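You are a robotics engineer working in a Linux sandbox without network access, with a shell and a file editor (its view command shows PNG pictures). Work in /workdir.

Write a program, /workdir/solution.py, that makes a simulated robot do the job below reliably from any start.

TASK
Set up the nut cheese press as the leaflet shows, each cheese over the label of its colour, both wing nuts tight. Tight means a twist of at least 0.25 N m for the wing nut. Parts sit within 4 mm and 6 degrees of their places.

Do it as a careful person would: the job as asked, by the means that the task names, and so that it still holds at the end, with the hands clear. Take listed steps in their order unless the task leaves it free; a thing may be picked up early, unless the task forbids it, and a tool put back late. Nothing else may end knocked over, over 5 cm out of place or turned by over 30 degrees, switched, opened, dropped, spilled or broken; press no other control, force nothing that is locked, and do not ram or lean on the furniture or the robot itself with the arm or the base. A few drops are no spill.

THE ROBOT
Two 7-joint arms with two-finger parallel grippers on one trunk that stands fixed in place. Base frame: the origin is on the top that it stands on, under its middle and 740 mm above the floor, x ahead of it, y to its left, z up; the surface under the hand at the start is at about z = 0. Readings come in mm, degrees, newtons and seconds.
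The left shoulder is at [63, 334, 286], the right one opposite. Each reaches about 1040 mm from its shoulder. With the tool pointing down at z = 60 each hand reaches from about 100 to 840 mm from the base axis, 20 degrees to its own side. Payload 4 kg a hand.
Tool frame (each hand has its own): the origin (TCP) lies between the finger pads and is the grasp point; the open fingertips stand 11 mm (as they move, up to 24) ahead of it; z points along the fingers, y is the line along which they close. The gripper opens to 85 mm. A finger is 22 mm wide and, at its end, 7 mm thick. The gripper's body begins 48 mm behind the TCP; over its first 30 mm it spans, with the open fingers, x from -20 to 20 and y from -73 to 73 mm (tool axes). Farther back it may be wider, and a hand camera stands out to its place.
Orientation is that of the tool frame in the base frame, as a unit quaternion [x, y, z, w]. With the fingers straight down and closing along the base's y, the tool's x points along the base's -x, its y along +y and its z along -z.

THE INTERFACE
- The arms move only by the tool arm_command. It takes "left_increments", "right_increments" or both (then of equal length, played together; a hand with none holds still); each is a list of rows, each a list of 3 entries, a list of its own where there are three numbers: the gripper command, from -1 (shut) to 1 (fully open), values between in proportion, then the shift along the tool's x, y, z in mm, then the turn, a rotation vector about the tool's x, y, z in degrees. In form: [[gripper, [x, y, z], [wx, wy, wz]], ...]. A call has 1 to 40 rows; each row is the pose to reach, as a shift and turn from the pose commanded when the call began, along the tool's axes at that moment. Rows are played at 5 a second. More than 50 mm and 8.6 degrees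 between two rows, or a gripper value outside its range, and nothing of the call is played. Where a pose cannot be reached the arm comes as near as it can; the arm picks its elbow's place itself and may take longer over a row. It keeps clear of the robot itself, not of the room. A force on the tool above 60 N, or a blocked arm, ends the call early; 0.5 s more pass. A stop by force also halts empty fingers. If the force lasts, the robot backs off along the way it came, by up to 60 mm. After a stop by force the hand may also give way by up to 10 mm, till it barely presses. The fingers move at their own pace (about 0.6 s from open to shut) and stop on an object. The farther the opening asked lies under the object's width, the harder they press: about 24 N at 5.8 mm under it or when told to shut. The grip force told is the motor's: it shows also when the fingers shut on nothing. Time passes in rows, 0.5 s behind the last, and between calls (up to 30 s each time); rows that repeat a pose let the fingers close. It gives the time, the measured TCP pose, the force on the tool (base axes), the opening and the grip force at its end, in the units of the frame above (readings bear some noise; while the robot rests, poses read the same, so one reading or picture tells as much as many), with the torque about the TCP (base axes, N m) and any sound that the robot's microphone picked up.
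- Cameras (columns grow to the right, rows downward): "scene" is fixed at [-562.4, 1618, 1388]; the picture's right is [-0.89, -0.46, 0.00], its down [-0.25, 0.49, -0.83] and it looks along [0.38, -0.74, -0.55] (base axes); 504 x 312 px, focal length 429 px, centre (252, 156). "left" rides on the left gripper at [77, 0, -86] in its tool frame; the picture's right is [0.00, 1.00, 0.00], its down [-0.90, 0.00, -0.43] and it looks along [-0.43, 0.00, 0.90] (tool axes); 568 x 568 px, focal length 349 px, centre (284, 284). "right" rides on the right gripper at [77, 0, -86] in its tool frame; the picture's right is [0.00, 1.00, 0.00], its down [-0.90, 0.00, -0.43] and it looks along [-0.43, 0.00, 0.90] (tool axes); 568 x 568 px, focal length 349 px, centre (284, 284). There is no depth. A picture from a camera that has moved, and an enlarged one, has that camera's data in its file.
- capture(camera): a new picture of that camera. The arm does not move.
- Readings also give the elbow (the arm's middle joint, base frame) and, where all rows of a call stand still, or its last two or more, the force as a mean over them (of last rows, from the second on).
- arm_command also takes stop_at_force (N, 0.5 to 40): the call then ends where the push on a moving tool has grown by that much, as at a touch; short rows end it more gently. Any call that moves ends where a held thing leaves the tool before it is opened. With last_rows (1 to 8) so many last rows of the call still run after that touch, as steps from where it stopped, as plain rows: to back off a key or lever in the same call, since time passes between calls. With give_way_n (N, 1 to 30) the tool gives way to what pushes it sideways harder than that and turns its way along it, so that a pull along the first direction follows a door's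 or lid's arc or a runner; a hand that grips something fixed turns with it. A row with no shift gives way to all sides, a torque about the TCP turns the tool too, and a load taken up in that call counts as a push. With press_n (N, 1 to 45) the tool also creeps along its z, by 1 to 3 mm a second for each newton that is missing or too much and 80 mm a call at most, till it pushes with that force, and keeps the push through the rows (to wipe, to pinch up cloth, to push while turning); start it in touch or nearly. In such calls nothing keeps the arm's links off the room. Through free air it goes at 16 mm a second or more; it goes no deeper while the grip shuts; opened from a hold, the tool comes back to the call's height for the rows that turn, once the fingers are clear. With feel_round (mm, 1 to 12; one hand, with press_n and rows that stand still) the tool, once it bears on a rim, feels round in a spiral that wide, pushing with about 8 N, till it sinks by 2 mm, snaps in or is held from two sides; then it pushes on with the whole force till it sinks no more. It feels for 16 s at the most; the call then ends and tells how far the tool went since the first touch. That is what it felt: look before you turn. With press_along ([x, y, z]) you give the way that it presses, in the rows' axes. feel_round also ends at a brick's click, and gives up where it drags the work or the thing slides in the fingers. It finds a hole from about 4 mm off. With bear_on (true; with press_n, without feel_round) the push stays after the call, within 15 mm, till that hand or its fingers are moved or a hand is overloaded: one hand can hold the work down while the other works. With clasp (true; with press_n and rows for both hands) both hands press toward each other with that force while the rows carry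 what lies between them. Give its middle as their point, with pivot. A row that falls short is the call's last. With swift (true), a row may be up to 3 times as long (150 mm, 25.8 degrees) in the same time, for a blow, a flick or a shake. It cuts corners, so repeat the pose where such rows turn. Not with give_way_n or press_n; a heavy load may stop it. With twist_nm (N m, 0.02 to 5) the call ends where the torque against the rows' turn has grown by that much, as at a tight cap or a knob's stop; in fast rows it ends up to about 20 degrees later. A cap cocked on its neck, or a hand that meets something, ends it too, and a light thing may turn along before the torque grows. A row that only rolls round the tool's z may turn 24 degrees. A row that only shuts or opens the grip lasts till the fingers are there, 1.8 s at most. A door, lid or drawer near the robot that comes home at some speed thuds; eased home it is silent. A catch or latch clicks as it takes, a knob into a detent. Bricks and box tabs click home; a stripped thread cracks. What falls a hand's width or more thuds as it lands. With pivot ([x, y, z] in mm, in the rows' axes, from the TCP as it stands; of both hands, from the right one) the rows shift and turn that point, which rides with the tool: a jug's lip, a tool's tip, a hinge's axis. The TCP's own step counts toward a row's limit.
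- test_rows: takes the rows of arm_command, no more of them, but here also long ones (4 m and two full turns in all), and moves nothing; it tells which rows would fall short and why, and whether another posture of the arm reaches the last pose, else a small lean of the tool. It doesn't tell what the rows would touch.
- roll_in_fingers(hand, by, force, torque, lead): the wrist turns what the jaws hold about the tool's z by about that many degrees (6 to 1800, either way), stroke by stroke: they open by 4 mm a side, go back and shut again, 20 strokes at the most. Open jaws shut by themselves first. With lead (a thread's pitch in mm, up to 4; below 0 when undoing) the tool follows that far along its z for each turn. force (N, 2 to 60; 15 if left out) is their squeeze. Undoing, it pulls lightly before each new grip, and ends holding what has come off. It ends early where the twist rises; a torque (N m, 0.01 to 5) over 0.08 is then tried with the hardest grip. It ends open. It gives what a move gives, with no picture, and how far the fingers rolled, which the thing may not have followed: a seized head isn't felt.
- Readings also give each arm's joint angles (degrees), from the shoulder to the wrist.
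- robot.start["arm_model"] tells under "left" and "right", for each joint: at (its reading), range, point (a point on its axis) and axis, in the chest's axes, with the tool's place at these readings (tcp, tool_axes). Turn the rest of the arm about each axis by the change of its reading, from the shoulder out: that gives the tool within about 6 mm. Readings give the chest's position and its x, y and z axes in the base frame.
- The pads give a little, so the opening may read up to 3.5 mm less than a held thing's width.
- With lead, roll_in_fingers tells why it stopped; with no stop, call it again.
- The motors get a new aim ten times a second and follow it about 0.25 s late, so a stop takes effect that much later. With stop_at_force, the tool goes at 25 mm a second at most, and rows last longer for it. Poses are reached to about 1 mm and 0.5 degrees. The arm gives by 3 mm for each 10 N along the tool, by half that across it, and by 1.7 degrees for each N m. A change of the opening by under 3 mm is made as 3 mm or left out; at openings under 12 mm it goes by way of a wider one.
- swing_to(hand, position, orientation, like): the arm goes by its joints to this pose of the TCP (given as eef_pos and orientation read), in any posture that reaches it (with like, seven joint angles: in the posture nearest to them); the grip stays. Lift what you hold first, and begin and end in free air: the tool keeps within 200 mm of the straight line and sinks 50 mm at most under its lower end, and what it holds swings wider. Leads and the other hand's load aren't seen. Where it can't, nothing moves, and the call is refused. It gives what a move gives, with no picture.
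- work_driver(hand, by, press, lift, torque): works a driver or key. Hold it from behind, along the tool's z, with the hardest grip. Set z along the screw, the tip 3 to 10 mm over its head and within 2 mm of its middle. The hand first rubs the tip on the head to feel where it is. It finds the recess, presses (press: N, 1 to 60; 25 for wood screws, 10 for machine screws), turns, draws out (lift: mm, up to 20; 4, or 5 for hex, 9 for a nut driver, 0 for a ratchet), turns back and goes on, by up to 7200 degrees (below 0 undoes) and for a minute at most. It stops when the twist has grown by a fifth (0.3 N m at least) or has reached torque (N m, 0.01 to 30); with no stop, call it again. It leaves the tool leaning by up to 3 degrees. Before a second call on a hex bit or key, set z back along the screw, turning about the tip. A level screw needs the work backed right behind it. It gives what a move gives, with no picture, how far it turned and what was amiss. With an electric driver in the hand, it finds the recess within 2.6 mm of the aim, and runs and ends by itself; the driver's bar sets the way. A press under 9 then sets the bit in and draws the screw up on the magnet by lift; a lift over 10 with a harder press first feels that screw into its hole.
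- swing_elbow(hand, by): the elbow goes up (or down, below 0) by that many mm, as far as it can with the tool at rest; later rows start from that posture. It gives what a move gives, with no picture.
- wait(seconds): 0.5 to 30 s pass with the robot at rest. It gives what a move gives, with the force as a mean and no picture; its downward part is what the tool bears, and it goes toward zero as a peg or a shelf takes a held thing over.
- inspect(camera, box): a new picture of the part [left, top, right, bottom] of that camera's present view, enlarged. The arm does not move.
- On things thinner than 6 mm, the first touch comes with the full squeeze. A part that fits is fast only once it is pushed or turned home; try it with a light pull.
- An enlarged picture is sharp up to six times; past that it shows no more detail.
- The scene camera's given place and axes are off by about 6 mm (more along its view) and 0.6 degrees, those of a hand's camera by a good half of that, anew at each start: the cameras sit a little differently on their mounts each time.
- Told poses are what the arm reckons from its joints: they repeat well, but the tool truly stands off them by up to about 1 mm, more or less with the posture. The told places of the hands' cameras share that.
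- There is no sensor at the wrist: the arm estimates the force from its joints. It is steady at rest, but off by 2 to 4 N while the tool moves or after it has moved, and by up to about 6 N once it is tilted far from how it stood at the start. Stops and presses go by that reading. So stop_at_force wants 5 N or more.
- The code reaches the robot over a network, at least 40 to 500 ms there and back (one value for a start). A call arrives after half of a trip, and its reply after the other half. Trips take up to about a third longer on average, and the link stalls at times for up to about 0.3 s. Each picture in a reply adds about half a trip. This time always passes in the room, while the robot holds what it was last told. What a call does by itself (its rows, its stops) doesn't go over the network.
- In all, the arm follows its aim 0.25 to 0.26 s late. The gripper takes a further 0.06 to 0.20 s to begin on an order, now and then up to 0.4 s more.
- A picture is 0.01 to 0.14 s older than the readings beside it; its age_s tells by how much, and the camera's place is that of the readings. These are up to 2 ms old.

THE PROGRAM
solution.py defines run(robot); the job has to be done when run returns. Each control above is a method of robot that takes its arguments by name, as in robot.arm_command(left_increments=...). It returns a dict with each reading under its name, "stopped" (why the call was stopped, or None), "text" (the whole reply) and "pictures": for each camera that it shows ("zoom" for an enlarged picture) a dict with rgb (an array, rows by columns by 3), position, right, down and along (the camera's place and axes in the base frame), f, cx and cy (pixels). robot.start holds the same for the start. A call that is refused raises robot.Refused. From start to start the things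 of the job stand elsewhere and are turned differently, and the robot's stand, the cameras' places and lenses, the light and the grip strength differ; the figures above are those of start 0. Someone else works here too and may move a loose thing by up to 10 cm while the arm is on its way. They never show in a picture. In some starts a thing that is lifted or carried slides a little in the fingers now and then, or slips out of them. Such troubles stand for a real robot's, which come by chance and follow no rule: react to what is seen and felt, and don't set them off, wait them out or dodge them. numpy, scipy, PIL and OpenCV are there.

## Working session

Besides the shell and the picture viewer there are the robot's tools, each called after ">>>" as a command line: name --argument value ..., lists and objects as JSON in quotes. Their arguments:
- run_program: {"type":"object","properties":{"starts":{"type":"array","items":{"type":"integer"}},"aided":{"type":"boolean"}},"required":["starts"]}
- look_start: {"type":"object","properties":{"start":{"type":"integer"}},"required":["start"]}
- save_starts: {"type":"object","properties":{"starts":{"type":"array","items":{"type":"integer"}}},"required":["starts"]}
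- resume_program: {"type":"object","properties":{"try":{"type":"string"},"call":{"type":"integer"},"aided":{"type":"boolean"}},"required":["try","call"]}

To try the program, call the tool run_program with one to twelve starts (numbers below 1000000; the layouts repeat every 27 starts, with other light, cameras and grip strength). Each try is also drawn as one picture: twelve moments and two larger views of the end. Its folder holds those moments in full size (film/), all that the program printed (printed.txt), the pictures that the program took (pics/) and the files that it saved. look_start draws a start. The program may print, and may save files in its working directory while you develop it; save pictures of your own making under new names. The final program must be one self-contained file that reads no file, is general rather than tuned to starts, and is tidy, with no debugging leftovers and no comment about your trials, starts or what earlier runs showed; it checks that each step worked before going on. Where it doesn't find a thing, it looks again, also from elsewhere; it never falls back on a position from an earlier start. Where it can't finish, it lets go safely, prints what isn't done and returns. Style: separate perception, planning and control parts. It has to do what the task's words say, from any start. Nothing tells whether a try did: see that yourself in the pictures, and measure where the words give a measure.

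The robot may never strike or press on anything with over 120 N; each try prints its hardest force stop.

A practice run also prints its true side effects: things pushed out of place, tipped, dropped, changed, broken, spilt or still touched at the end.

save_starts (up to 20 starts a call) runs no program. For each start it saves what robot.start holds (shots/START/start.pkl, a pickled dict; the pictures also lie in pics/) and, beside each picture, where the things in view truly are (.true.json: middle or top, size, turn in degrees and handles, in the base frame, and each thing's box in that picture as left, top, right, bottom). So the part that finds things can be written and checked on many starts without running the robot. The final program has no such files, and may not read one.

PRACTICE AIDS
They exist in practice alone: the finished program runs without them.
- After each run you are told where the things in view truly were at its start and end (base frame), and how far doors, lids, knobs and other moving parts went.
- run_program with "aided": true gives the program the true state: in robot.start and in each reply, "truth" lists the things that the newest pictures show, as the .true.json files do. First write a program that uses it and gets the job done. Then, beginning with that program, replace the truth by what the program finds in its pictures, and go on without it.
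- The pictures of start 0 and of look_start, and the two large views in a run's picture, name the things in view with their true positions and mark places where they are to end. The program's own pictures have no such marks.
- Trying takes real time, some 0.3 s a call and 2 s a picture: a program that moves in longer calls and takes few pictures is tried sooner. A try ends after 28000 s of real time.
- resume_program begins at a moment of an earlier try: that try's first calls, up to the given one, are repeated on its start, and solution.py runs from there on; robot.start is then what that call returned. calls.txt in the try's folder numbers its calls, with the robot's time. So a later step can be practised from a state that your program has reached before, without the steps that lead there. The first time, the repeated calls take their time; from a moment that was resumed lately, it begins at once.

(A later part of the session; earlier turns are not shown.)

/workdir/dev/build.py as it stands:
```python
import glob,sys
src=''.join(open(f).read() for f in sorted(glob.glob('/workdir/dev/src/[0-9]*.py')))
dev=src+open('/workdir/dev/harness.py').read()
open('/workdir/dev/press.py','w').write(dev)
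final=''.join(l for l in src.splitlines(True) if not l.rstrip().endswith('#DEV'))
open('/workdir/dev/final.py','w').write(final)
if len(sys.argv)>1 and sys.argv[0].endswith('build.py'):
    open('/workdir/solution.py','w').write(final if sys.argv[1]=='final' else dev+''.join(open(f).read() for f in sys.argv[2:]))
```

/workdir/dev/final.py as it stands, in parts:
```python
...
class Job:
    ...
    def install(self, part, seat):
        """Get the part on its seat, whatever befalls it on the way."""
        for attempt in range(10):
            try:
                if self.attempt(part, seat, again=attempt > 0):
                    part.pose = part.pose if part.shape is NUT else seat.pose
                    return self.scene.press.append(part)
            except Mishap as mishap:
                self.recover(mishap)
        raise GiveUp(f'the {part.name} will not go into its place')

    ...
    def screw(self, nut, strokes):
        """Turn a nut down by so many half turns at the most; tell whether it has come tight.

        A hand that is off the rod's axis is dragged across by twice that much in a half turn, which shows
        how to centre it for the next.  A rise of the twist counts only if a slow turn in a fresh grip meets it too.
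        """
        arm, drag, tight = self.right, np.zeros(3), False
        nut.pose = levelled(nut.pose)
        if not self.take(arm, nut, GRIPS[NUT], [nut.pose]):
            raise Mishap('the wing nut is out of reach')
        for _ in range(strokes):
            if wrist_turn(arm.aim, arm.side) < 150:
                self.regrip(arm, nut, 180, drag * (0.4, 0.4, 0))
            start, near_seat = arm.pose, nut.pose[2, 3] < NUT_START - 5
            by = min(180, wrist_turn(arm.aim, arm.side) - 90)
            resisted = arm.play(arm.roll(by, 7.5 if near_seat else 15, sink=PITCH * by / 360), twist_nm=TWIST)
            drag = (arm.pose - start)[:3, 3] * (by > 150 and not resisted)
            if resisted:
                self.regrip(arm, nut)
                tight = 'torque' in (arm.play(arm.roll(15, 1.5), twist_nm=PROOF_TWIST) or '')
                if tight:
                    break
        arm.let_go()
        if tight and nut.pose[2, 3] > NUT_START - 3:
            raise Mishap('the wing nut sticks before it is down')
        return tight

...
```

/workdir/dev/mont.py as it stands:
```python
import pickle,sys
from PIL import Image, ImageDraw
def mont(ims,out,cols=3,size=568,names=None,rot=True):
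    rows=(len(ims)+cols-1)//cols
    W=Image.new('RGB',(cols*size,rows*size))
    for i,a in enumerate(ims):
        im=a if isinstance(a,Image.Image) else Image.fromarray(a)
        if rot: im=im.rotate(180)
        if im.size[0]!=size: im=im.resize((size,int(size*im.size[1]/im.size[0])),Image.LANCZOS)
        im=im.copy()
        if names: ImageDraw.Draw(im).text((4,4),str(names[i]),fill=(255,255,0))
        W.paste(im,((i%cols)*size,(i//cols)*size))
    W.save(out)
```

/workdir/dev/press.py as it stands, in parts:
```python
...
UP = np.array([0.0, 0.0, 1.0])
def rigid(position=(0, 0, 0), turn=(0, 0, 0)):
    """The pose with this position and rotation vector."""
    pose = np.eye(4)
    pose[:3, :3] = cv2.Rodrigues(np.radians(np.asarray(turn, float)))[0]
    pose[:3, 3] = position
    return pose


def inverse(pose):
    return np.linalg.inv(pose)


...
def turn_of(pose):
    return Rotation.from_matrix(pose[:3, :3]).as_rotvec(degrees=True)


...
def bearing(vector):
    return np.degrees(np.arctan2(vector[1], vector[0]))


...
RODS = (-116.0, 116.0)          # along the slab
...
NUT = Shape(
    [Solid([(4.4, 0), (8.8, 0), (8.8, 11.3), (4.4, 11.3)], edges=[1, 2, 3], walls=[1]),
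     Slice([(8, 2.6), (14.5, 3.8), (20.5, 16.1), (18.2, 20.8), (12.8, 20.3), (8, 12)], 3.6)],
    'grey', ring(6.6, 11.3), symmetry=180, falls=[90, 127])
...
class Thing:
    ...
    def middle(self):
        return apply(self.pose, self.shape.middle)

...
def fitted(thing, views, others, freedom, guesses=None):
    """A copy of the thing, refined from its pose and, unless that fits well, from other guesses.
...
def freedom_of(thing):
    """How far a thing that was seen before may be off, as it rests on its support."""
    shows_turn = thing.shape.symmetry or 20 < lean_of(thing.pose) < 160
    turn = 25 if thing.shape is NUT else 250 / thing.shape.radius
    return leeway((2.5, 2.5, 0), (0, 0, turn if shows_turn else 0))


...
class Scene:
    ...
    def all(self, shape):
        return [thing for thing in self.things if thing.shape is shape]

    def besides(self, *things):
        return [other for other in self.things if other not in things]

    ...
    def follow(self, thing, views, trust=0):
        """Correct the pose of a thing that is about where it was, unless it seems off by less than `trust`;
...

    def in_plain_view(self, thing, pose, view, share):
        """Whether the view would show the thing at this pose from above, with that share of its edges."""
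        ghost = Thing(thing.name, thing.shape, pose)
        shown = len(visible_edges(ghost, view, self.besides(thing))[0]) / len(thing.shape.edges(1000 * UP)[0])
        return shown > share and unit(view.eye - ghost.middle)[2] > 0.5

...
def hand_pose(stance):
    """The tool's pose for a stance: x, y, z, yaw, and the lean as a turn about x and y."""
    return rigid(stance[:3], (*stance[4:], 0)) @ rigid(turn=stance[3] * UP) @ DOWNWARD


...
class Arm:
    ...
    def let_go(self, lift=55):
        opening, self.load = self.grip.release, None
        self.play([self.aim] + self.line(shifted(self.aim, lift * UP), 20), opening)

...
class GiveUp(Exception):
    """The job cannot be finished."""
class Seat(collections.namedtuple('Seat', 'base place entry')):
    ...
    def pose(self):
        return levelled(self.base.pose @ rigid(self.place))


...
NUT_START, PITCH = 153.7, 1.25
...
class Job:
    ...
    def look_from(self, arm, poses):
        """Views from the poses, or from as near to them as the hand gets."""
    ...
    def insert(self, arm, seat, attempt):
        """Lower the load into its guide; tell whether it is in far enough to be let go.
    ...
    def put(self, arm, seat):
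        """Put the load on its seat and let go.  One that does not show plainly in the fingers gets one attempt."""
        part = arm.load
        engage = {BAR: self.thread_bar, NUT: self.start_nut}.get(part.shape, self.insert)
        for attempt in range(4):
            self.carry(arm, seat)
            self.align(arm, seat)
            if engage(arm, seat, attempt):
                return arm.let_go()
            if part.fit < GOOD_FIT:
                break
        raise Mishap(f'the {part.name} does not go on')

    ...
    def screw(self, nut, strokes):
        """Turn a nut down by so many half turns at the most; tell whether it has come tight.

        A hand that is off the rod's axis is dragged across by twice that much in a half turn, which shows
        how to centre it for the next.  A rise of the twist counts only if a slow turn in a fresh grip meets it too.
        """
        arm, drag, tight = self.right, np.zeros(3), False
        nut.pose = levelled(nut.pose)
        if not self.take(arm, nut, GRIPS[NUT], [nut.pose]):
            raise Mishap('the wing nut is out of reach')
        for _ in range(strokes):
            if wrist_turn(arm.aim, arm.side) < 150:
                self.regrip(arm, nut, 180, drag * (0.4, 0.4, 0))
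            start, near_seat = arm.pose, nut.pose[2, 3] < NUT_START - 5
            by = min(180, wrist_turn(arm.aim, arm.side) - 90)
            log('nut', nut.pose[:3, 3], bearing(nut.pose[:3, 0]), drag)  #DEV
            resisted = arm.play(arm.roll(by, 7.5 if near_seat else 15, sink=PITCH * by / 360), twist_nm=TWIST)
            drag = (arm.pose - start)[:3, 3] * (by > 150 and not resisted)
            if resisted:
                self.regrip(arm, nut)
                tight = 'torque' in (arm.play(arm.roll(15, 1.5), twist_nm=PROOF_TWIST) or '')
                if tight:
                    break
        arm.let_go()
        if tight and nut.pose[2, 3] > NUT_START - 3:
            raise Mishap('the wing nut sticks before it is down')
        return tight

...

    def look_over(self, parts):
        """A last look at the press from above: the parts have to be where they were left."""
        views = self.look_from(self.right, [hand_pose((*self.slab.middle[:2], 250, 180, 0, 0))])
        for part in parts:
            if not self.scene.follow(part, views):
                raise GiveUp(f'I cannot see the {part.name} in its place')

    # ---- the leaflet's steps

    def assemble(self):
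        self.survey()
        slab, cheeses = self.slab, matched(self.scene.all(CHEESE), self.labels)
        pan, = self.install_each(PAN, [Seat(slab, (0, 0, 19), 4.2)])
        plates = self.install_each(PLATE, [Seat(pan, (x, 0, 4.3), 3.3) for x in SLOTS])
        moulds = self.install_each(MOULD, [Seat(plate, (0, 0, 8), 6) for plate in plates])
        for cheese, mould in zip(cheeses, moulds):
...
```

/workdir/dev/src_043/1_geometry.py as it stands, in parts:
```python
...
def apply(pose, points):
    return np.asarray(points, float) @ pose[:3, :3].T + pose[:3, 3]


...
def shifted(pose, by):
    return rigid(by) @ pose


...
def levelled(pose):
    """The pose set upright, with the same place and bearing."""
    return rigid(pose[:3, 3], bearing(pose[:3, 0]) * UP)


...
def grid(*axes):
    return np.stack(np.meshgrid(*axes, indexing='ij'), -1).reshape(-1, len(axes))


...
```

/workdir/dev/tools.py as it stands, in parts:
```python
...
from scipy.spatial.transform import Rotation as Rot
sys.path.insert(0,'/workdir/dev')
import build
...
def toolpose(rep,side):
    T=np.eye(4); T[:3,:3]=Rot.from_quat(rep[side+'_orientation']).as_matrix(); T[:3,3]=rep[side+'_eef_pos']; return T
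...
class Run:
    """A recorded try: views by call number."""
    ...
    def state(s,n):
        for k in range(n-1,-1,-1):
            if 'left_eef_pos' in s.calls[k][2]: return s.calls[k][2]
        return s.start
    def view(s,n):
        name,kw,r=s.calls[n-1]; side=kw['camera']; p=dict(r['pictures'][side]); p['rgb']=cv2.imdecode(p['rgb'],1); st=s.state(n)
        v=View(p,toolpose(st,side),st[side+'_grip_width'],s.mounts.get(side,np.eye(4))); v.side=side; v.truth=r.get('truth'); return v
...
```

```bash
cd /workdir; for d in runs/04[1234]_start*; do grep -H "MISHAP" $d/log.txt; done | cut -c1-160; echo; for d in runs/04[34]_start*; do echo -n "$d: "; grep "follow wing nut" $d/log.txt | awk '{gsub(/\[|\]/," "); if ($8>100) printf "%s(%.1f) ", $5, sqrt($9*$9+$10*$10)}'; echo; done
```

```text
runs/041_start118/log.txt:#118 MISHAP the fingers have no room at the cheese
runs/041_start118/log.txt:#126 MISHAP the fingers have no room at the cheese
runs/041_start118/log.txt:#135 MISHAP the fingers have no room at the cheese
runs/041_start118/log.txt:#144 MISHAP the fingers have no room at the cheese
runs/041_start118/log.txt:#152 MISHAP the fingers have no room at the cheese
runs/041_start118/log.txt:#161 MISHAP the fingers have no room at the cheese
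runs/041_start118/log.txt:#169 MISHAP the fingers have no room at the cheese
runs/041_start118/log.txt:#178 MISHAP the fingers have no room at the cheese
runs/041_start118/log.txt:#187 MISHAP the fingers have no room at the cheese
runs/041_start126/log.txt:#115 MISHAP the fingers met something at the cheese
runs/041_start128/log.txt:#40 MISHAP stopped in row 5 (left hand): the held thing left the tool; the commanded pose is now the measured one
runs/041_start128/log.txt:#228 MISHAP stopped in row 5 (right hand): the held thing left the tool; the commanded pose is now the measured one
runs/041_start129/log.txt:#248 MISHAP the fingers missed the wing nut
runs/041_start131/log.txt:#125 MISHAP the fingers missed the cheese
runs/041_start131/log.txt:#236 MISHAP stopped in row 5 (right hand): the held thing left the tool; the commanded pose is now the measured one
runs/041_start131/log.txt:#246 MISHAP the fingers missed the wing nut
runs/041_start132/log.txt:#156 MISHAP stopped in row 4 (right hand): the held thing left the tool; the commanded pose is now the measured one
runs/042_start135/log.txt:#223 MISHAP the fingers have no room at the spring
runs/042_start135/log.txt:#227 MISHAP the fingers have no room at the spring
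runs/042_start135/log.txt:#232 MISHAP the fingers have no room at the spring
runs/042_start135/log.txt:#237 MISHAP the fingers have no room at the spring
runs/042_start135/log.txt:#242 MISHAP the fingers have no room at the spring
runs/042_start135/log.txt:#247 MISHAP the fingers have no room at the spring
runs/042_start135/log.txt:#252 MISHAP the fingers have no room at the spring
runs/042_start135/log.txt:#257 MISHAP the fingers have no room at the spring
runs/042_start135/log.txt:#262 MISHAP the fingers have no room at the spring
runs/042_start136/log.txt:#123 MISHAP the cheese is not where it was
runs/042_start136/log.txt:#201 MISHAP stopped in row 5 (right hand): the held thing left the tool; the commanded pose is now the measured one
runs/042_start139/log.txt:#199 MISHAP the bar does not go on
runs/042_start140/log.txt:#58 MISHAP the fingers missed the drain plate
runs/042_start141/log.txt:#22 MISHAP the fingers met something at the drip pan
runs/042_start144/log.txt:#74 MISHAP the mould is not where it was
runs/043_start148/log.txt:#119 MISHAP the fingers missed the cheese
runs/043_start149/log.txt:#150 MISHAP the plunger is not where it was
runs/043_start150/log.txt:#59 MISHAP the fingers missed the drain plate
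runs/043_start151/log.txt:#123 MISHAP the cheese is not where it was
runs/043_start153/log.txt:#37 MISHAP the fingers missed the drain plate
runs/043_start154/log.txt:#176 MISHAP stopped in row 5 (right hand): the held thing left the tool; the commanded pose is now the measured one
runs/043_start155/log.txt:#32 MISHAP the drain plate is not where it was
runs/044_start159/log.txt:#39 MISHAP stopped in row 7 (left hand): the held thing left the tool; the commanded pose is now the measured one
runs/044_start159/log.txt:#102 MISHAP the mould is not where it was
runs/044_start160/log.txt:#117 MISHAP the fingers missed the cheese
runs/044_start161/log.txt:#116 MISHAP stopped in row 9 (right hand): the held thing left the tool; the commanded pose is now the measured one
runs/044_start162/log.txt:#116 MISHAP the fingers met something at the cheese
runs/044_start164/log.txt:#370 MISHAP the wing nut is not where it was
runs/044_start165/log.txt:#101 MISHAP the cheese is not where it was
runs/044_start166/log.txt:#125 MISHAP the fingers missed the cheese
runs/044_start167/log.txt:#26 MISHAP stopped in row 4 (left hand): the held thing left the tool; the commanded pose is now the measured one
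runs/044_start169/log.txt:#104 MISHAP the fingers missed the cheese
runs/044_start170/log.txt:#35 MISHAP the fingers missed the drain plate

runs/043_start147: 0.63(1.4) 0.64(1.1) 0.67(1.4) 0.66(1.0) 
runs/043_start148: 0.60(0.4) 0.66(1.3) 0.62(0.9) 0.62(0.8) 
runs/043_start149: 0.61(2.0) 0.63(0.2) 0.59(2.5) 0.66(2.3) 
runs/043_start150: 0.64(2.0) 0.63(1.1) 0.65(1.9) 0.68(1.2) 
runs/043_start151: 0.67(1.5) 0.67(0.9) 0.71(1.1) 0.67(0.8) 
runs/043_start152: 0.61(0.3) 0.67(0.7) 0.59(1.3) 0.65(0.6) 
runs/043_start153: 0.67(0.6) 0.66(0.5) 0.68(1.3) 0.68(1.3) 
runs/043_start154: 0.70(1.6) 0.67(0.4) 0.69(1.3) 0.73(1.0) 
runs/043_start155: 0.63(0.3) 0.69(0.3) 0.66(1.2) 0.67(1.0) 
runs/043_start156: 0.59(1.6) 0.69(0.7) 0.56(1.8) 0.65(2.4) 
runs/043_start157: 0.65(1.0) 0.66(0.1) 0.67(0.4) 0.67(0.7) 
runs/043_start158: 0.63(0.6) 0.68(0.1) 0.65(0.5) 0.68(1.0) 
runs/044_start159: 0.67(0.2) 0.68(0.6) 0.68(0.7) 0.66(0.9) 0.69(0.2) 0.70(1.4) 
runs/044_start160: 0.69(0.5) 0.66(0.7) 0.72(0.8) 0.70(2.8) 0.75(2.4) 0.72(2.6) 
runs/044_start161: 0.55(1.2) 0.62(1.4) 0.57(1.3) 0.65(1.4) 0.72(0.6) 0.54(3.7) 
runs/044_start162: 0.67(0.4) 0.67(0.7) 0.68(0.7) 0.70(0.3) 0.74(1.3) 0.71(1.0) 
runs/044_start163: 0.62(1.6) 0.61(0.3) 0.59(1.4) 0.66(1.6) 0.70(2.2) 0.70(2.7) 
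runs/044_start164: 0.51(1.3) 0.60(0.5) 0.59(1.9) 0.37(0.5) 0.61(1.7) 0.67(2.3) 0.23(1.4) 
runs/044_start165: 0.66(0.5) 0.65(0.9) 0.64(1.1) 0.64(2.9) 0.76(2.5) 0.75(1.3) 
runs/044_start166: 0.66(2.0) 0.70(0.2) 0.67(0.6) 0.71(0.2) 0.76(1.1) 0.70(2.5) 
runs/044_start167: 0.66(1.3) 0.66(0.8) 0.66(1.1) 0.66(2.1) 0.70(3.2) 0.51(2.1) 
runs/044_start168: 0.69(1.0) 0.63(0.3) 0.71(1.2) 0.69(1.5) 0.71(2.8) 0.43(2.8) 
runs/044_start169: 0.66(1.3) 0.67(0.4) 0.63(1.2) 0.65(1.7) 0.74(1.9) 0.74(1.6) 
runs/044_start170: 0.57(1.3) 0.65(0.2) 0.56(0.4) 0.70(1.5) 0.73(2.0) 0.67(2.7) 
```

```bash
cd /workdir; cp -r dev/src dev/src_044; grep -n "^RODS\|^SLOTS\|RODS =\|RODS,.*=" dev/src/*.py | head; grep -n "def levelled" -A5 dev/src/1_geometry.py
python - <<'E'
import sys
sys.path.insert(0,'/workdir/dev'); from ed import *
sub(4, '''    def in_plain_view(self, thing, pose, view, share):''', '''    def centre(self, nut):
        """Take a nut to be upright on the nearer rod, even if the hand that turned it stood a little off."""
        rods = apply(self.press[0].pose, grid(RODS, [0], [0]))
        gap = min(rods - nut.pose[:3, 3], key=np.linalg.norm)
        nut.pose = shifted(levelled(nut.pose), gap * (1, 1, 0))

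    def in_plain_view(self, thing, pose, view, share):''')
sub(7, '''        nut.pose = levelled(nut.pose)
        if not self.take''', '''        self.scene.centre(nut)
        if not self.take''')
sub(7, '''        arm.let_go()
        if tight and nut.pose''', '''        arm.let_go()
        self.scene.centre(nut)
        if tight and nut.pose''')
cut(7, '''    def look_over(self, parts):''', '''    # ---- the leaflet's steps''', '''    def look_over(self, parts):
        """A last look at the press from above, and a nearer one at any part that does not show in its place."""
        def look_above(thing, height):
            return self.look_from(self.right, [hand_pose((*thing.middle[:2], height, 180, 0, 0))])

        overview = look_above(self.slab, 250)
        for part in parts:
            if not (self.scene.follow(part, overview) or self.scene.follow(part, look_above(part, 225))):
                raise GiveUp(f'I cannot see the {part.name} in its place')

''')
E
diff -r dev/src_044 dev/src; cat dev/tools.py | head -80
```

```text
dev/src/2_shapes.py:152:SLOTS = (-65.5, 0.0, 65.5)      # along the pan: its three rings, and the slab's three labels
dev/src/2_shapes.py:153:RODS = (-116.0, 116.0)          # along the slab
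dev/src/4_search.py:315:        place = min(RODS, key=lambda x: np.linalg.norm(apply(slab.pose, (x, 0, 0)) - view.eye))
dev/src/7_job.py:305:            low, high = sorted(apply(bar.pose, grid(RODS, [0], [0])), key=lambda end: end[2])
64:def levelled(pose):
65-    """The pose set upright, with the same place and bearing."""
66-    return rigid(pose[:3, 3], bearing(pose[:3, 0]) * UP)
67-
68-
69-def wrapped(angle, period=360):
diff -r dev/src_044/4_search.py dev/src/4_search.py
324a325,330
>     def centre(self, nut):
>         """Take a nut to be upright on the nearer rod, even if the hand that turned it stood a little off."""
>         rods = apply(self.press[0].pose, grid(RODS, [0], [0]))
>         gap = min(rods - nut.pose[:3, 3], key=np.linalg.norm)
>         nut.pose = shifted(levelled(nut.pose), gap * (1, 1, 0))
> 
diff -r dev/src_044/7_job.py dev/src/7_job.py
450c450
<         nut.pose = levelled(nut.pose)
---
>         self.scene.centre(nut)
466a467
>         self.scene.centre(nut)
483,484c484,488
<         """A last look at the press from above: the parts have to be where they were left."""
<         views = self.look_from(self.right, [hand_pose((*self.slab.middle[:2], 250, 180, 0, 0))])
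---
>         """A last look at the press from above, and a nearer one at any part that does not show in its place."""
>         def look_above(thing, height):
>             return self.look_from(self.right, [hand_pose((*thing.middle[:2], height, 180, 0, 0))])
> 
>         overview = look_above(self.slab, 250)
486c490
<             if not self.scene.follow(part, views):
---
>             if not (self.scene.follow(part, overview) or self.scene.follow(part, look_above(part, 225))):
import glob, pickle, sys, numpy as np, cv2, os
from scipy.spatial.transform import Rotation as Rot
sys.path.insert(0,'/workdir/dev')
import build
from press import *
import press
from mont import mont
np.set_printoptions(precision=2,suppress=True,linewidth=200)
def toolpose(rep,side):
    T=np.eye(4); T[:3,:3]=Rot.from_quat(rep[side+'_orientation']).as_matrix(); T[:3,3]=rep[side+'_eef_pos']; return T
def side_of(pic,rep): return min(('left','right'),key=lambda s:np.linalg.norm(np.array(rep[s+'_eef_pos'])-pic['position']))
def load(path,mounts=None):
    out={}
    for n,pic,rep in pickle.load(open(path,'rb')):
        s=side_of(pic,rep); v=View(pic,toolpose(rep,s),rep[s+'_grip_width'],mounts[s] if mounts else np.eye(4)); v.side=s; v.rep=rep; out[n]=v
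    return out
def draw(view,things,others=(),scale=2,crop=None,hand=False,size=None):
    im=view.rgb.astype(np.uint8); o=np.zeros(2)
    if crop is not None:
        u=view.project(np.asarray(crop[0],float)); h=int(crop[1]/view.pixel_size(crop[0])*view.focal/view.focal); o=np.round(u-h); 
        im=cv2.getRectSubPix(im,(2*h,2*h),tuple((o+h-.5).tolist())); scale=(size or 600)/(2*h)
    im=cv2.resize(im,None,fx=scale,fy=scale,interpolation=cv2.INTER_CUBIC)
    for t in things:
        P,_=visible_edges(t,view,[x for x in list(things)+list(others) if x is not t])
        for u in (view.project(apply(t.pose,P))-o)*scale-.5: cv2.circle(im,tuple(np.round(u*16).astype(int).tolist()),16,(0,255,0) if t.shape.colour!='cheese' else (255,0,255),-1,cv2.LINE_AA,4)
    if hand:
        for s in view.hand.shape.solids:
            L=apply(view.to_camera,apply(view.hand.pose,s.skin(4))); L=L[L[:,2]>20]
            if len(L)>2: cv2.polylines(im,[cv2.convexHull(((view.to_pixels(L)-o)*scale).astype(np.int32))],True,(255,255,0),1)
    return im
M15={'left':rigid([-0.51,-1.15,0.4],[0.04,-0.32,0.1]),'right':rigid([-0.52,-0.31,5.18],[-0.06,0.23,-0.11])}
KIND={'slab':SLAB,'pan':PAN,'plate':PLATE,'mould':MOULD,'nut cheese':CHEESE,'plunger':PLUNGER,'bar':BAR,'spring':SPRING}
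def true_things(truth):
    out=[]
    for t in truth:
        sh=[v for k,v in KIND.items() if k in t['name']]
        if not sh: continue
        z=t['foot_top_z'][0]
        th=Thing(t['name'],sh[0],rigid((*t['centre'][:2],z),(0,0,t['yaw']))); th.true=t; out.append(th)
    return out
MF=(1.5,1.5,4,.3,.3,.3)
import re
class Run:
    """A recorded try: views by call number."""
    def __init__(s,name):
        s.dir='/workdir/runs/'+name; s.start,s.calls=pickle.load(open(s.dir+'/calls.pkl','rb')); s.log=open(s.dir+'/log.txt').read().split('\n')
        s.mounts={}
        for side,l in zip(('left','right'),[l for l in s.log if ' mount ' in l]):
            a=re.findall(r'\[([^\]]*)\]',l); s.mounts[side]=rigid(*[np.array(x.split(),float) for x in a[:2]])
    def state(s,n):
        for k in range(n-1,-1,-1):
            if 'left_eef_pos' in s.calls[k][2]: return s.calls[k][2]
        return s.start
    def view(s,n):
        name,kw,r=s.calls[n-1]; side=kw['camera']; p=dict(r['pictures'][side]); p['rgb']=cv2.imdecode(p['rgb'],1); st=s.state(n)
        v=View(p,toolpose(st,side),st[side+'_grip_width'],s.mounts.get(side,np.eye(4))); v.side=side; v.truth=r.get('truth'); return v
    def looks(s): return [k+1 for k,c in enumerate(s.calls) if c[0]=='capture']
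def _scene(s,n):
    if not hasattr(s,'states'): s.states=pickle.load(open(s.dir+'/states.pkl','rb'))
    st=s.states[n]; sc=Scene()
    def un(p):
        t=Thing(p[0],getattr(press,p[1]),p[2].copy()); t.fit,t.tint=p[3:]; return t
    sc.things=[un(p) for p in st['things']]; sc.fixtures=[un(p) for p in st['fixtures']]; sc.press=[sc.things[k] for k in st['press']]
    sc.arms=st['arms']; sc.labels=st['labels']
    sc.load=next((sc.things[a['load']] for a in st['arms'].values() if a['load'] is not None),None)
    return sc
Run.scene=_scene
```

```bash
cd /workdir; python dev/build.py dev >/dev/null; cat > /tmp/t20.py <<'E'
import sys; sys.path.insert(0,'/workdir/dev')
from tools import *
from multiprocessing import Pool
press.log=lambda *a:None
press.truth_gap=lambda *a:''
def one(name):
    R=Run(name); ns=[]
    for l in R.log:
        m=re.match(r'#(\d+) follow wing nut [\d.]+ \[([^\]]*)\]',l)
        if m:
            p=np.array(m.group(2).split(),float)
            if p[2]>100: ns.append((int(m.group(1)),p))
    sc=R.scene(ns[0][0]); out=[]
    for n,p in ns:
        rec=R.scene(n); v=R.view(n)
        for a,b in zip(sc.all(NUT),rec.all(NUT)):
            a.pose=b.pose.copy(); sc.centre(a)
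        nut=min(sc.all(NUT),key=lambda t:np.linalg.norm(t.middle-p)); before=nut.pose[:3,3].copy()
        seen=fitted(nut,[v],sc.besides(nut),freedom_of(nut)); sc.follow(nut,[v])
        out.append('%.2f(%.1f)'%(seen.fit,np.linalg.norm(seen.pose[:3,3]-before)))
    return name,' '.join(out)
if __name__=='__main__':
    names=sorted(os.path.basename(d) for d in glob.glob('/workdir/runs/044_start*') if os.path.isdir(d))
    with Pool(4) as P:
        for r in P.imap(one,names): print(*r)
E
time OMP_NUM_THREADS=1 python /tmp/t20.py
```

```text
044_start159 0.67(1.6) 0.68(0.6) 0.67(0.6) 0.66(0.7) 0.68(1.8) 0.72(1.8)
044_start160 0.69(0.7) 0.66(0.2) 0.72(0.2) 0.70(1.1) 0.75(0.7) 0.72(0.5)
044_start161 0.55(0.1) 0.62(0.3) 0.57(0.1) 0.65(0.3) 0.72(0.2) 0.67(0.4)
044_start162 0.66(0.5) 0.67(1.5) 0.67(1.3) 0.70(1.0) 0.74(2.1) 0.71(1.8)
044_start163 0.63(0.6) 0.61(0.5) 0.60(0.5) 0.66(1.8) 0.70(1.5) 0.71(3.1)
044_start164 0.51(0.3) 0.60(0.5) 0.59(1.6) 0.63(3.5) 0.61(0.5) 0.66(0.8) 0.41(4.9)
044_start165 0.65(0.4) 0.65(0.6) 0.64(0.4) 0.64(1.2) 0.76(0.8) 0.75(0.9)
044_start166 0.67(0.5) 0.70(1.0) 0.67(0.8) 0.71(1.4) 0.76(1.0) 0.67(2.1)
044_start167 0.66(0.5) 0.66(1.1) 0.66(0.9) 0.66(0.8) 0.70(0.3) 0.69(0.4)
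044_start168 0.69(1.0) 0.62(0.1) 0.71(0.8) 0.69(1.7) 0.71(0.3) 0.60(2.9)
044_start169 0.66(0.7) 0.67(0.5) 0.63(0.6) 0.65(0.2) 0.74(0.5) 0.75(0.6)
044_start170 0.57(0.7) 0.64(0.5) 0.56(0.8) 0.70(1.5) 0.73(0.3) 0.67(1.7)
real	0m26.492s
user	0m50.707s
sys	0m0.444s
```

```bash
cd /workdir; python - <<'E'
import sys
sys.path.insert(0,'/workdir/dev'); from ed import *
cut(4, '''    def centre(self, nut):''', '''    def in_plain_view(''', '''    def centre(self, nut, height):
        """Take a nut to be upright on the nearer rod at this height, however the hand that turned it has stood."""
        rods = apply(self.press[0].pose, grid(RODS, [0], [0]))
        x, y, _ = min(rods, key=lambda rod: np.linalg.norm(rod - nut.middle))
        nut.pose = rigid((x, y, height), bearing(nut.pose[:3, 0]) * UP)

''')
sub(7, '''        arm, drag, tight = self.right, np.zeros(3), False
        self.scene.centre(nut)
''', '''        arm, height, drag, tight = self.right, nut.pose[2, 3], np.zeros(3), False
        self.scene.centre(nut, height)
''')
sub(7, '''            drag = (arm.pose - start)[:3, 3] * (by > 150 and not resisted)
''', '''            height -= PITCH * np.linalg.norm(turn_of(inverse(start) @ arm.pose)) / 360
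            drag = (arm.pose - start)[:3, 3] * (by > 150 and not resisted)
''')
sub(7, '''        self.scene.centre(nut)
        if tight and nut.pose[2, 3] > NUT_START - 3:''', '''        self.scene.centre(nut, height)
        if tight and height > NUT_START - 3:''')
E
python dev/build.py dev >/dev/null; cat > /tmp/t20.py <<'E'
import sys; sys.path.insert(0,'/workdir/dev')
from tools import *
from multiprocessing import Pool
press.log=lambda *a:None
press.truth_gap=lambda *a:''
def one(name):
    R=Run(name); ns=[]
    for l in R.log:
        m=re.match(r'#(\d+) follow wing nut [\d.]+ \[([^\]]*)\]',l)
        if m:
            p=np.array(m.group(2).split(),float)
            if p[2]>100: ns.append((int(m.group(1)),p))
    sc=R.scene(ns[0][0]); out=[]; z0=[t.pose[2,3] for t in sc.all(NUT)]
    def height(k,n):
        z=z0[k]
        for c in range(ns[0][0],n):
            nm,kw,r=R.calls[c-1]
            if kw.get('twist_nm')==0.45 and 'press_n' not in kw:
                a,b=toolpose(R.state(c),'right'),toolpose(r,'right')
                if np.linalg.norm((a[:3,3]-sc.all(NUT)[k].middle)[:2])<30: z-=1.25*np.linalg.norm(turn_of(inverse(a)@b))/360
        return z
    for n,p in ns:
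        rec=R.scene(n); v=R.view(n)
        for k,(a,b) in enumerate(zip(sc.all(NUT),rec.all(NUT))):
            a.pose=b.pose.copy(); sc.centre(a,height(k,n))
        nut=min(sc.all(NUT),key=lambda t:np.linalg.norm(t.middle-p)); before=nut.pose[:3,3].copy()
        seen=fitted(nut,[v],sc.besides(nut),freedom_of(nut)); sc.follow(nut,[v])
        out.append('%.2f(%.1f)'%(seen.fit,np.linalg.norm(seen.pose[:3,3]-before)))
    return name,' '.join(out),np.array(z0),np.array([t.pose[2,3] for t in sc.all(NUT)]),np.array([t.pose[2,3] for t in rec.all(NUT)])
if __name__=='__main__':
    print(NUT.height)
    names=sorted(os.path.basename(d) for d in glob.glob('/workdir/runs/04[34]_start*') if os.path.isdir(d))
    with Pool(4) as P:
        for r in P.imap(one,names): print(*r)
E
time OMP_NUM_THREADS=1 python /tmp/t20.py
```

```text
20.7375
043_start147 0.62(1.2) 0.66(0.7) 0.60(2.5) 0.58(1.4) [154.07 154.22] [154.07 154.22] [147.17 146.84]
043_start148 0.60(0.5) 0.66(1.1) 0.59(2.2) 0.30(1.7) [151.8 153.6] [151.8 153.6] [144.01 148.3 ]
043_start149 0.61(2.3) 0.64(1.2) 0.57(2.6) 0.31(1.4) [151.76 151.88] [151.76 151.88] [146.56 145.79]
043_start150 0.64(1.1) 0.63(0.6) 0.61(3.4) 0.36(2.3) [152.1  153.19] [152.1  153.19] [144.88 145.  ]
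043_start151 0.66(2.2) 0.67(1.5) 0.68(1.7) 0.64(3.8) [153.35 153.44] [153.35 153.44] [147.86 146.22]
043_start152 0.61(0.9) 0.67(0.8) 0.55(2.9) 0.62(3.9) [151.35 153.13] [151.35 153.13] [145.84 146.52]
043_start153 0.67(0.5) 0.65(0.3) 0.62(2.2) 0.65(4.9) [152.89 153.39] [152.89 153.39] [146.89 146.59]
043_start154 0.70(1.0) 0.67(0.4) 0.68(2.4) 0.68(5.4) [152.61 152.87] [152.61 152.87] [145.83 143.48]
043_start155 0.63(0.4) 0.69(0.6) 0.59(3.4) 0.31(1.0) [151.32 153.88] [151.32 153.88] [147.12 147.98]
043_start156 0.59(1.4) 0.69(0.8) 0.52(1.9) 0.61(4.4) [152.55 152.18] [152.55 152.18] [143.14 144.88]
043_start157 0.65(0.4) 0.66(1.0) 0.60(3.5) 0.31(2.9) [152.47 152.6 ] [152.47 152.6 ] [147.37 144.41]
043_start158 0.64(1.1) 0.67(0.6) 0.60(3.0) 0.62(0.7) [152.87 153.71] [152.87 153.71] [147.17 146.51]
044_start159 0.67(1.6) 0.68(0.6) 0.60(2.8) 0.58(0.9) 0.24(2.4) 0.63(3.5) [152.55 153.25] [152.55 153.25] [145.06 144.17]
044_start160 0.69(0.7) 0.66(0.2) 0.69(2.9) 0.31(2.4) 0.66(5.6) 0.21(4.4) [153.85 153.76] [153.85 153.76] [146.65 147.58]
044_start161 0.55(0.1) 0.62(0.3) 0.55(2.6) 0.62(5.3) 0.68(3.9) 0.22(4.5) [152.44 152.44] [152.44 152.44] [146.25 145.55]
044_start162 0.66(0.5) 0.67(1.5) 0.60(4.2) 0.65(1.6) 0.73(4.0) 0.19(2.4) [150.54 153.91] [150.54 153.91] [144.95 146.11]
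044_start163 0.63(0.6) 0.61(0.5) 0.57(2.7) 0.29(0.7) 0.40(6.1) 0.64(3.4) [152.71 152.37] [152.71 152.37] [147.01 148.47]
044_start164 0.51(0.3) 0.60(0.5) 0.51(2.7) 0.61(4.7) 0.60(0.2) 0.66(4.2) 0.17(3.6) [151.78 152.66] [151.78 152.66] [144.29 142.36]
044_start165 0.65(0.4) 0.65(0.6) 0.58(2.6) 0.30(1.7) 0.68(5.7) 0.19(3.7) [153.59 153.69] [153.59 153.69] [146.38 148.19]
044_start166 0.67(0.5) 0.70(1.0) 0.63(3.5) 0.33(2.7) 0.71(5.3) 0.20(2.1) [151.85 152.3 ] [151.85 152.3 ] [145.75 143.5 ]
044_start167 0.66(0.5) 0.66(1.1) 0.58(3.8) 0.61(5.2) 0.69(3.6) 0.17(3.5) [151.61 152.78] [151.61 152.78] [146.22 144.9 ]
044_start168 0.69(1.0) 0.62(0.1) 0.67(2.5) 0.61(4.8) 0.42(5.3) 0.28(2.1) [152.96 152.73] [152.96 152.73] [145.95 144.12]
044_start169 0.66(0.7) 0.67(0.5) 0.59(2.7) 0.59(1.3) 0.20(2.5) 0.69(2.3) [153.27 152.89] [153.27 152.89] [145.86 146.99]
044_start170 0.57(0.7) 0.64(0.5) 0.52(3.2) 0.33(1.5) 0.37(5.1) 0.60(3.3) [153.2  152.64] [153.2  152.64] [146.61 147.64]
real	0m42.738s
user	1m21.874s
sys	0m0.733s
```

```bash
cd /workdir; python - <<'E'
import sys; sys.path.insert(0,'/workdir/dev')
from tools import *
R=Run('044_start164')
for c in (305,306,310): print(R.calls[c-1][0], {k:v for k,v in R.calls[c-1][1].items() if 'incr' not in k}, list(R.calls[c-1][2])[:8])
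E
grep -n "calls" dev/harness.py
```

```text
arm_command {} ['stopped', 'text', 'time_s', 'left_eef_pos', 'left_orientation', 'left_force', 'left_mean force', 'left_ft_torque']
arm_command {'twist_nm': 0.45} ['stopped', 'text', 'time_s', 'left_eef_pos', 'left_orientation', 'left_force', 'left_ft_torque', 'left_grip_width']
arm_command {'twist_nm': 0.45} ['stopped', 'text', 'time_s', 'left_eef_pos', 'left_orientation', 'left_force', 'left_ft_torque', 'left_grip_width']
59:    pickle.dump(({k: v for k, v in robot.start.items() if k != 'pictures'}, _CALLS), open('calls.pkl', 'wb'))
```

```bash
cd /workdir; python - <<'E'
import sys; sys.path.insert(0,'/workdir/dev')
from tools import *
R=Run('044_start164')
for c in (306,310):
    nm,kw,r=R.calls[c-1]
    a,b=toolpose(R.state(c),'right'),toolpose(r,'right')
    print(a[:3,3],b[:3,3],turn_of(inverse(a)@b), [t.middle for t in R.scene(299).all(NUT)])
E
sed -n 1,70p dev/harness.py
```

```text
[ 396.3 -142.4  178.4] [ 396.3 -142.4  178.4] [-0.  0. -0.] [array([ 396.22, -139.94,  162.15]), array([370.23,  89.4 , 154.53])]
[ 395.6 -141.4  177.7] [ 395.6 -141.4  177.7] [-0. -0.  0.] [array([ 396.22, -139.94,  162.15]), array([370.23,  89.4 , 154.53])]


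# ---------------------------------------------------------------- development harness
import pickle, time, traceback
np.set_printoptions(precision=2, suppress=True, linewidth=250)
_LOG = []; _CALLS = []; _T0 = time.time()
def _fmt(a):
    if isinstance(a, float): return '%.2f' % a
    if isinstance(a, (tuple, list)): return '(' + ' '.join(map(_fmt, a)) + ')'
    return str(a).replace('\n', '')
def log(*a):
    _LOG.append('#%d ' % len(_CALLS) + ' '.join(map(_fmt, a)))
    if ECHO: print(_LOG[-1])
ECHO = False
def log_move(arm, reply, n, guards):
    s = arm.side; p = np.array(reply[s + '_eef_pos'])
    pose = rigid(p, Rotation.from_quat(reply[s + '_orientation']).as_rotvec(degrees=True))
    log('   %s t=%.1f n=%d' % (s[0], reply['time_s'], n), stance_of(pose, s).round(1), 'e', p - arm.aim[:3, 3], turn_of(pose @ inverse(arm.aim)).round(1),
        'w', reply[s + '_grip_width'], reply[s + '_gripper_force'], 'F', np.array(reply[s + '_force']), 'Tz', reply[s + '_ft_torque'][2],
        'sw %.0f q7 %.0f' % (swivel_of(np.array(reply[s + '_elbow']), pose, s), reply[s + '_joint angles'][6]), ' '.join(guards),
        *[l for l in reply['text'].split('\n') if l and not l.startswith(('time', 'left', 'right', 'chest', 'truth'))])
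_TRUTH = []; _CAP = 1800
def truth_gap(thing):
    key = {'cheese': 'nut cheese', 'drip pan': 'pan'}.get(thing.name, thing.name)
    items = [t for t in _TRUTH if key in t['name']]
    if not items: return ''
    t = min(items, key=lambda t: np.linalg.norm(thing.middle - t['centre']))
    return '| err %s tilt %s' % ((thing.middle - t['centre']).round(1), t['tilt'])
_STATES = {}; _JOB = []
_job_init = Job.__init__
def _init(self, robot):
    _job_init(self, robot); _JOB[:] = [self]
Job.__init__ = _init
def _snapshot():
    job = _JOB[0]; sc = job.scene; names = {id(v): k for k, v in globals().items() if isinstance(v, Shape)}
    pack = lambda t: (t.name, names[id(t.shape)], t.pose.copy(), t.fit, t.tint)
    return dict(things=[pack(t) for t in sc.things], fixtures=[pack(t) for t in sc.fixtures], press=[sc.things.index(t) for t in sc.press], labels=job.labels,
                arms={a.side: dict(mount=a.mount, aim=a.aim, pose=a.pose, opening=a.opening, width=a.width, hold=a.hold, grip=a.grip and tuple(a.grip), load=sc.things.index(a.load) if a.load else None) for a in (job.left, job.right)})
class _Recorder:
    def __init__(self, robot): self.robot, self.start, self.Refused = robot, robot.start, robot.Refused
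    def __getattr__(self, name):
        def call(**kw):
            try: r = getattr(self.robot, name)(**kw)
            except self.Refused as e:
                _CALLS.append((name, kw, {'refused': str(e)})); raise
            if name == 'capture': _TRUTH[:] = r.get('truth') or []; _STATES[len(_CALLS) + 1] = _snapshot()
            keep = dict(r); keep['pictures'] = {k: {**v, 'rgb': cv2.imencode('.png', np.ascontiguousarray(v['rgb']))[1]} for k, v in (r.get('pictures') or {}).items()}
            _CALLS.append((name, kw, keep))
            if (r.get('time_s') or 0) > _CAP: raise RuntimeError('time cap')
            return r
        return call
_run = run
def run(robot):
    try: _run(_Recorder(robot))
    except Exception:
        log(traceback.format_exc()); print(traceback.format_exc()[-600:])
    log('real %.0f s' % (time.time() - _T0))
    open('log.txt', 'w').write('\n'.join(_LOG) + '\n')
    pickle.dump(({k: v for k, v in robot.start.items() if k != 'pictures'}, _CALLS), open('calls.pkl', 'wb'))
    pickle.dump(_STATES, open('states.pkl', 'wb'))
```

```bash
cd /workdir; sed -i 's/toolpose(R.state(c),/toolpose(R.state(c-1),/' /tmp/t20.py; time OMP_NUM_THREADS=1 python /tmp/t20.py
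```

```text
20.7375
043_start147 0.62(1.2) 0.66(0.7) 0.67(0.7) 0.65(0.7) [154.07 154.22] [147.82 146.91] [147.17 146.84]
043_start148 0.60(0.5) 0.66(1.1) 0.63(0.9) 0.62(0.6) [151.8 153.6] [144.14 147.44] [144.01 148.3 ]
043_start149 0.61(2.3) 0.64(1.2) 0.60(1.7) 0.66(0.6) [151.76 151.88] [145.51 144.27] [146.56 145.79]
043_start150 0.64(1.1) 0.63(0.6) 0.66(1.3) 0.68(0.9) [152.1  153.19] [145.85 145.57] [144.88 145.  ]
043_start151 0.66(2.2) 0.67(1.5) 0.71(2.8) 0.67(2.6) [153.35 153.44] [147.11 145.85] [147.86 146.22]
043_start152 0.61(0.9) 0.67(0.8) 0.60(1.3) 0.65(2.1) [151.35 153.13] [145.11 145.51] [145.84 146.52]
043_start153 0.67(0.5) 0.65(0.3) 0.68(1.0) 0.68(1.1) [152.89 153.39] [146.65 145.79] [146.89 146.59]
043_start154 0.70(1.0) 0.67(0.4) 0.69(1.9) 0.73(1.0) [152.61 152.87] [146.37 145.27] [145.83 143.48]
043_start155 0.63(0.4) 0.69(0.6) 0.66(0.6) 0.67(0.2) [151.32 153.88] [145.07 146.16] [147.12 147.98]
043_start156 0.59(1.4) 0.69(0.8) 0.56(1.6) 0.65(1.8) [152.55 152.18] [145.   145.94] [143.14 144.88]
043_start157 0.65(0.4) 0.66(1.0) 0.67(0.9) 0.68(1.6) [152.47 152.6 ] [146.23 145.05] [147.37 144.41]
043_start158 0.64(1.1) 0.67(0.6) 0.66(1.2) 0.68(0.8) [152.87 153.71] [146.63 146.25] [147.17 146.51]
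044_start159 0.67(1.6) 0.68(0.6) 0.67(0.3) 0.66(0.5) 0.69(0.6) 0.72(0.4) [152.55 153.25] [146.12 145.2 ] [145.06 144.17]
044_start160 0.69(0.7) 0.66(0.2) 0.72(0.3) 0.70(0.9) 0.75(0.6) 0.72(0.5) [153.85 153.76] [146.23 147.4 ] [146.65 147.58]
044_start161 0.55(0.1) 0.62(0.3) 0.57(0.2) 0.65(0.4) 0.72(0.2) 0.67(0.9) [152.44 152.44] [146.08 144.84] [146.25 145.55]
044_start162 0.66(0.5) 0.67(1.5) 0.67(1.5) 0.69(1.5) 0.73(3.1) 0.71(2.4) [150.54 153.91] [144.19 146.53] [144.95 146.11]
044_start163 0.63(0.6) 0.61(0.5) 0.60(0.6) 0.67(0.7) 0.70(0.4) 0.71(0.2) [152.71 152.37] [145.1  146.01] [147.01 148.47]
044_start164 0.51(0.3) 0.60(0.5) 0.59(0.6) 0.62(1.4) 0.62(0.2) 0.67(0.3) 0.69(2.4) [151.78 152.66] [145.42 145.09] [144.29 142.36]
044_start165 0.65(0.4) 0.65(0.6) 0.64(0.5) 0.64(0.6) 0.75(0.2) 0.76(0.9) [153.59 153.69] [145.96 147.33] [146.38 148.19]
044_start166 0.67(0.5) 0.70(1.0) 0.67(0.9) 0.71(1.5) 0.76(1.1) 0.66(1.7) [151.85 152.3 ] [145.49 144.67] [145.75 143.5 ]
044_start167 0.66(0.5) 0.66(1.1) 0.67(0.8) 0.67(0.9) 0.70(0.9) 0.69(1.0) [151.61 152.78] [145.41 144.64] [146.22 144.9 ]
044_start168 0.69(1.0) 0.62(0.1) 0.70(0.5) 0.69(1.2) 0.71(0.5) 0.60(2.3) [152.96 152.73] [146.6  145.03] [145.95 144.12]
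044_start169 0.66(0.7) 0.67(0.5) 0.63(0.7) 0.65(0.3) 0.73(0.4) 0.75(0.7) [153.27 152.89] [145.8  146.54] [145.86 146.99]
044_start170 0.57(0.7) 0.64(0.5) 0.56(0.4) 0.71(0.6) 0.74(0.9) 0.68(0.7) [153.2  152.64] [145.61 146.28] [146.61 147.64]
real	0m44.841s
user	1m27.216s
sys	0m0.485s
```

```bash
cd /workdir; python - <<'E'
import sys
sys.path.insert(0,'/workdir/dev'); from ed import *
sub(7, '''                    part.pose = part.pose if part.shape is NUT else seat.pose
''', '''                    as_turned = rigid(seat.pose[:3, 3], bearing(part.pose[:3, 0]) * UP)
                    part.pose = as_turned if part.shape is NUT else seat.pose
''')
sub(7, '''arm.pose, nut.pose[2, 3] < NUT_START - 5''', '''arm.pose, height < NUT_START - 3''')
E
grep -n "def screw" -A34 dev/src/7_job.py; python dev/build.py dev; timeout 300 python /tmp/t11.py 3 2>&1 | tail -8; python dev/build.py final; python -m py_compile solution.py; awk 'length>120' solution.py; grep -n "DEV\|log(\|open(\|pickle" solution.py; wc -l solution.py; cmp solution.py dev/final.py
```

```text
444:    def screw(self, nut, strokes):
445-        """Turn a nut down by so many half turns at the most; tell whether it has come tight.
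446-
447-        A hand that is off the rod's axis is dragged across by twice that much in a half turn, which shows
448-        how to centre it for the next.  A rise of the twist counts only if a slow turn in a fresh grip meets it too.
449-        """
450-        arm, height, drag, tight = self.right, nut.pose[2, 3], np.zeros(3), False
451-        self.scene.centre(nut, height)
452-        if not self.take(arm, nut, GRIPS[NUT], [nut.pose]):
453-            raise Mishap('the wing nut is out of reach')
454-        for _ in range(strokes):
455-            if wrist_turn(arm.aim, arm.side) < 150:
456-                self.regrip(arm, nut, 180, drag * (0.4, 0.4, 0))
457-            start, near_seat = arm.pose, height < NUT_START - 3
458-            by = min(180, wrist_turn(arm.aim, arm.side) - 90)
459-            log('nut', nut.pose[:3, 3], bearing(nut.pose[:3, 0]), drag)  #DEV
460-            resisted = arm.play(arm.roll(by, 7.5 if near_seat else 15, sink=PITCH * by / 360), twist_nm=TWIST)
461-            height -= PITCH * np.linalg.norm(turn_of(inverse(start) @ arm.pose)) / 360
462-            drag = (arm.pose - start)[:3, 3] * (by > 150 and not resisted)
463-            if resisted:
464-                self.regrip(arm, nut)
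465-                tight = 'torque' in (arm.play(arm.roll(15, 1.5), twist_nm=PROOF_TWIST) or '')
466-                if tight:
467-                    break
468-        arm.let_go()
469-        self.scene.centre(nut, height)
470-        if tight and height > NUT_START - 3:
471-            raise Mishap('the wing nut sticks before it is down')
472-        return tight
473-
474-    def tighten(self, nuts):
475-        """Turn the nuts down by turns, so that the bar stays level, till both are tight."""
476-        for strokes, nut in itertools.product((10, 8, 8, 8, 8), nuts):
477-            try:
478-                if nut not in self.tight and self.screw(nut, strokes):
#0    r t=761.4 n=1 [ 344.8 -137.1  167.1  304.1    0.    -0. ] e [ 0. -0.  0.] [ 0. -0. -0.] w 17.60 10 F [0 0 0] Tz 0 sw -0 q7 60 
#0 nut [ 344.76 -137.11  139.95] -55.89 [ 0.    0.   -0.62]
#0    r t=766.9 n=25 [ 344.8 -137.1  166.4  124.1   -0.     0. ] e [ 0. -0.  0.] [-0.  0. -0.] w 17.60 10 F [0 0 0] Tz 0 sw -0 q7 60 twist_nm
#0    r t=767.8 n=2 [ 344.8 -137.1  166.4  124.1   -0.     0. ] e [ 0. -0.  0.] [-0.  0. -0.] w 52.00 10 F [0 0 0] Tz 0 sw -0 q7 60 
#0    r t=768.5 n=1 [ 344.8 -137.1  166.4  124.1   -0.     0. ] e [ 0. -0.  0.] [-0.  0. -0.] w 17.60 10 F [0 0 0] Tz 0 sw -0 q7 60 
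#0    r t=771.2 n=11 [ 344.8 -137.1  166.4  109.1   -0.     0. ] e [ 0. -0.  0.] [-0.  0. -0.] w 17.60 10 F [0 0 0] Tz 0 sw -0 q7 60 twist_nm
#0    r t=772.5 n=4 [ 344.8 -137.1  221.4  109.1    0.    -0. ] e [ 0. -0. -0.] [-0. -0. -0.] w 52.00 10 F [0 0 0] Tz 0 sw -0 q7 60 
#0    r t=775.4 n=12 [344.6 -21.1 250.  180.    0.   -0. ] e [ 0. -0. -0.] [ 0. -0. -0.] w 85.00 10 F [0 0 0] Tz 0 sw -0 q7 60 
412:        """For each pixel log(red / green) and log(green / blue), with the picture's colour cast taken out."""
414:        tints = -np.diff(np.log(smooth + 6), axis=2)
1936 solution.py
```

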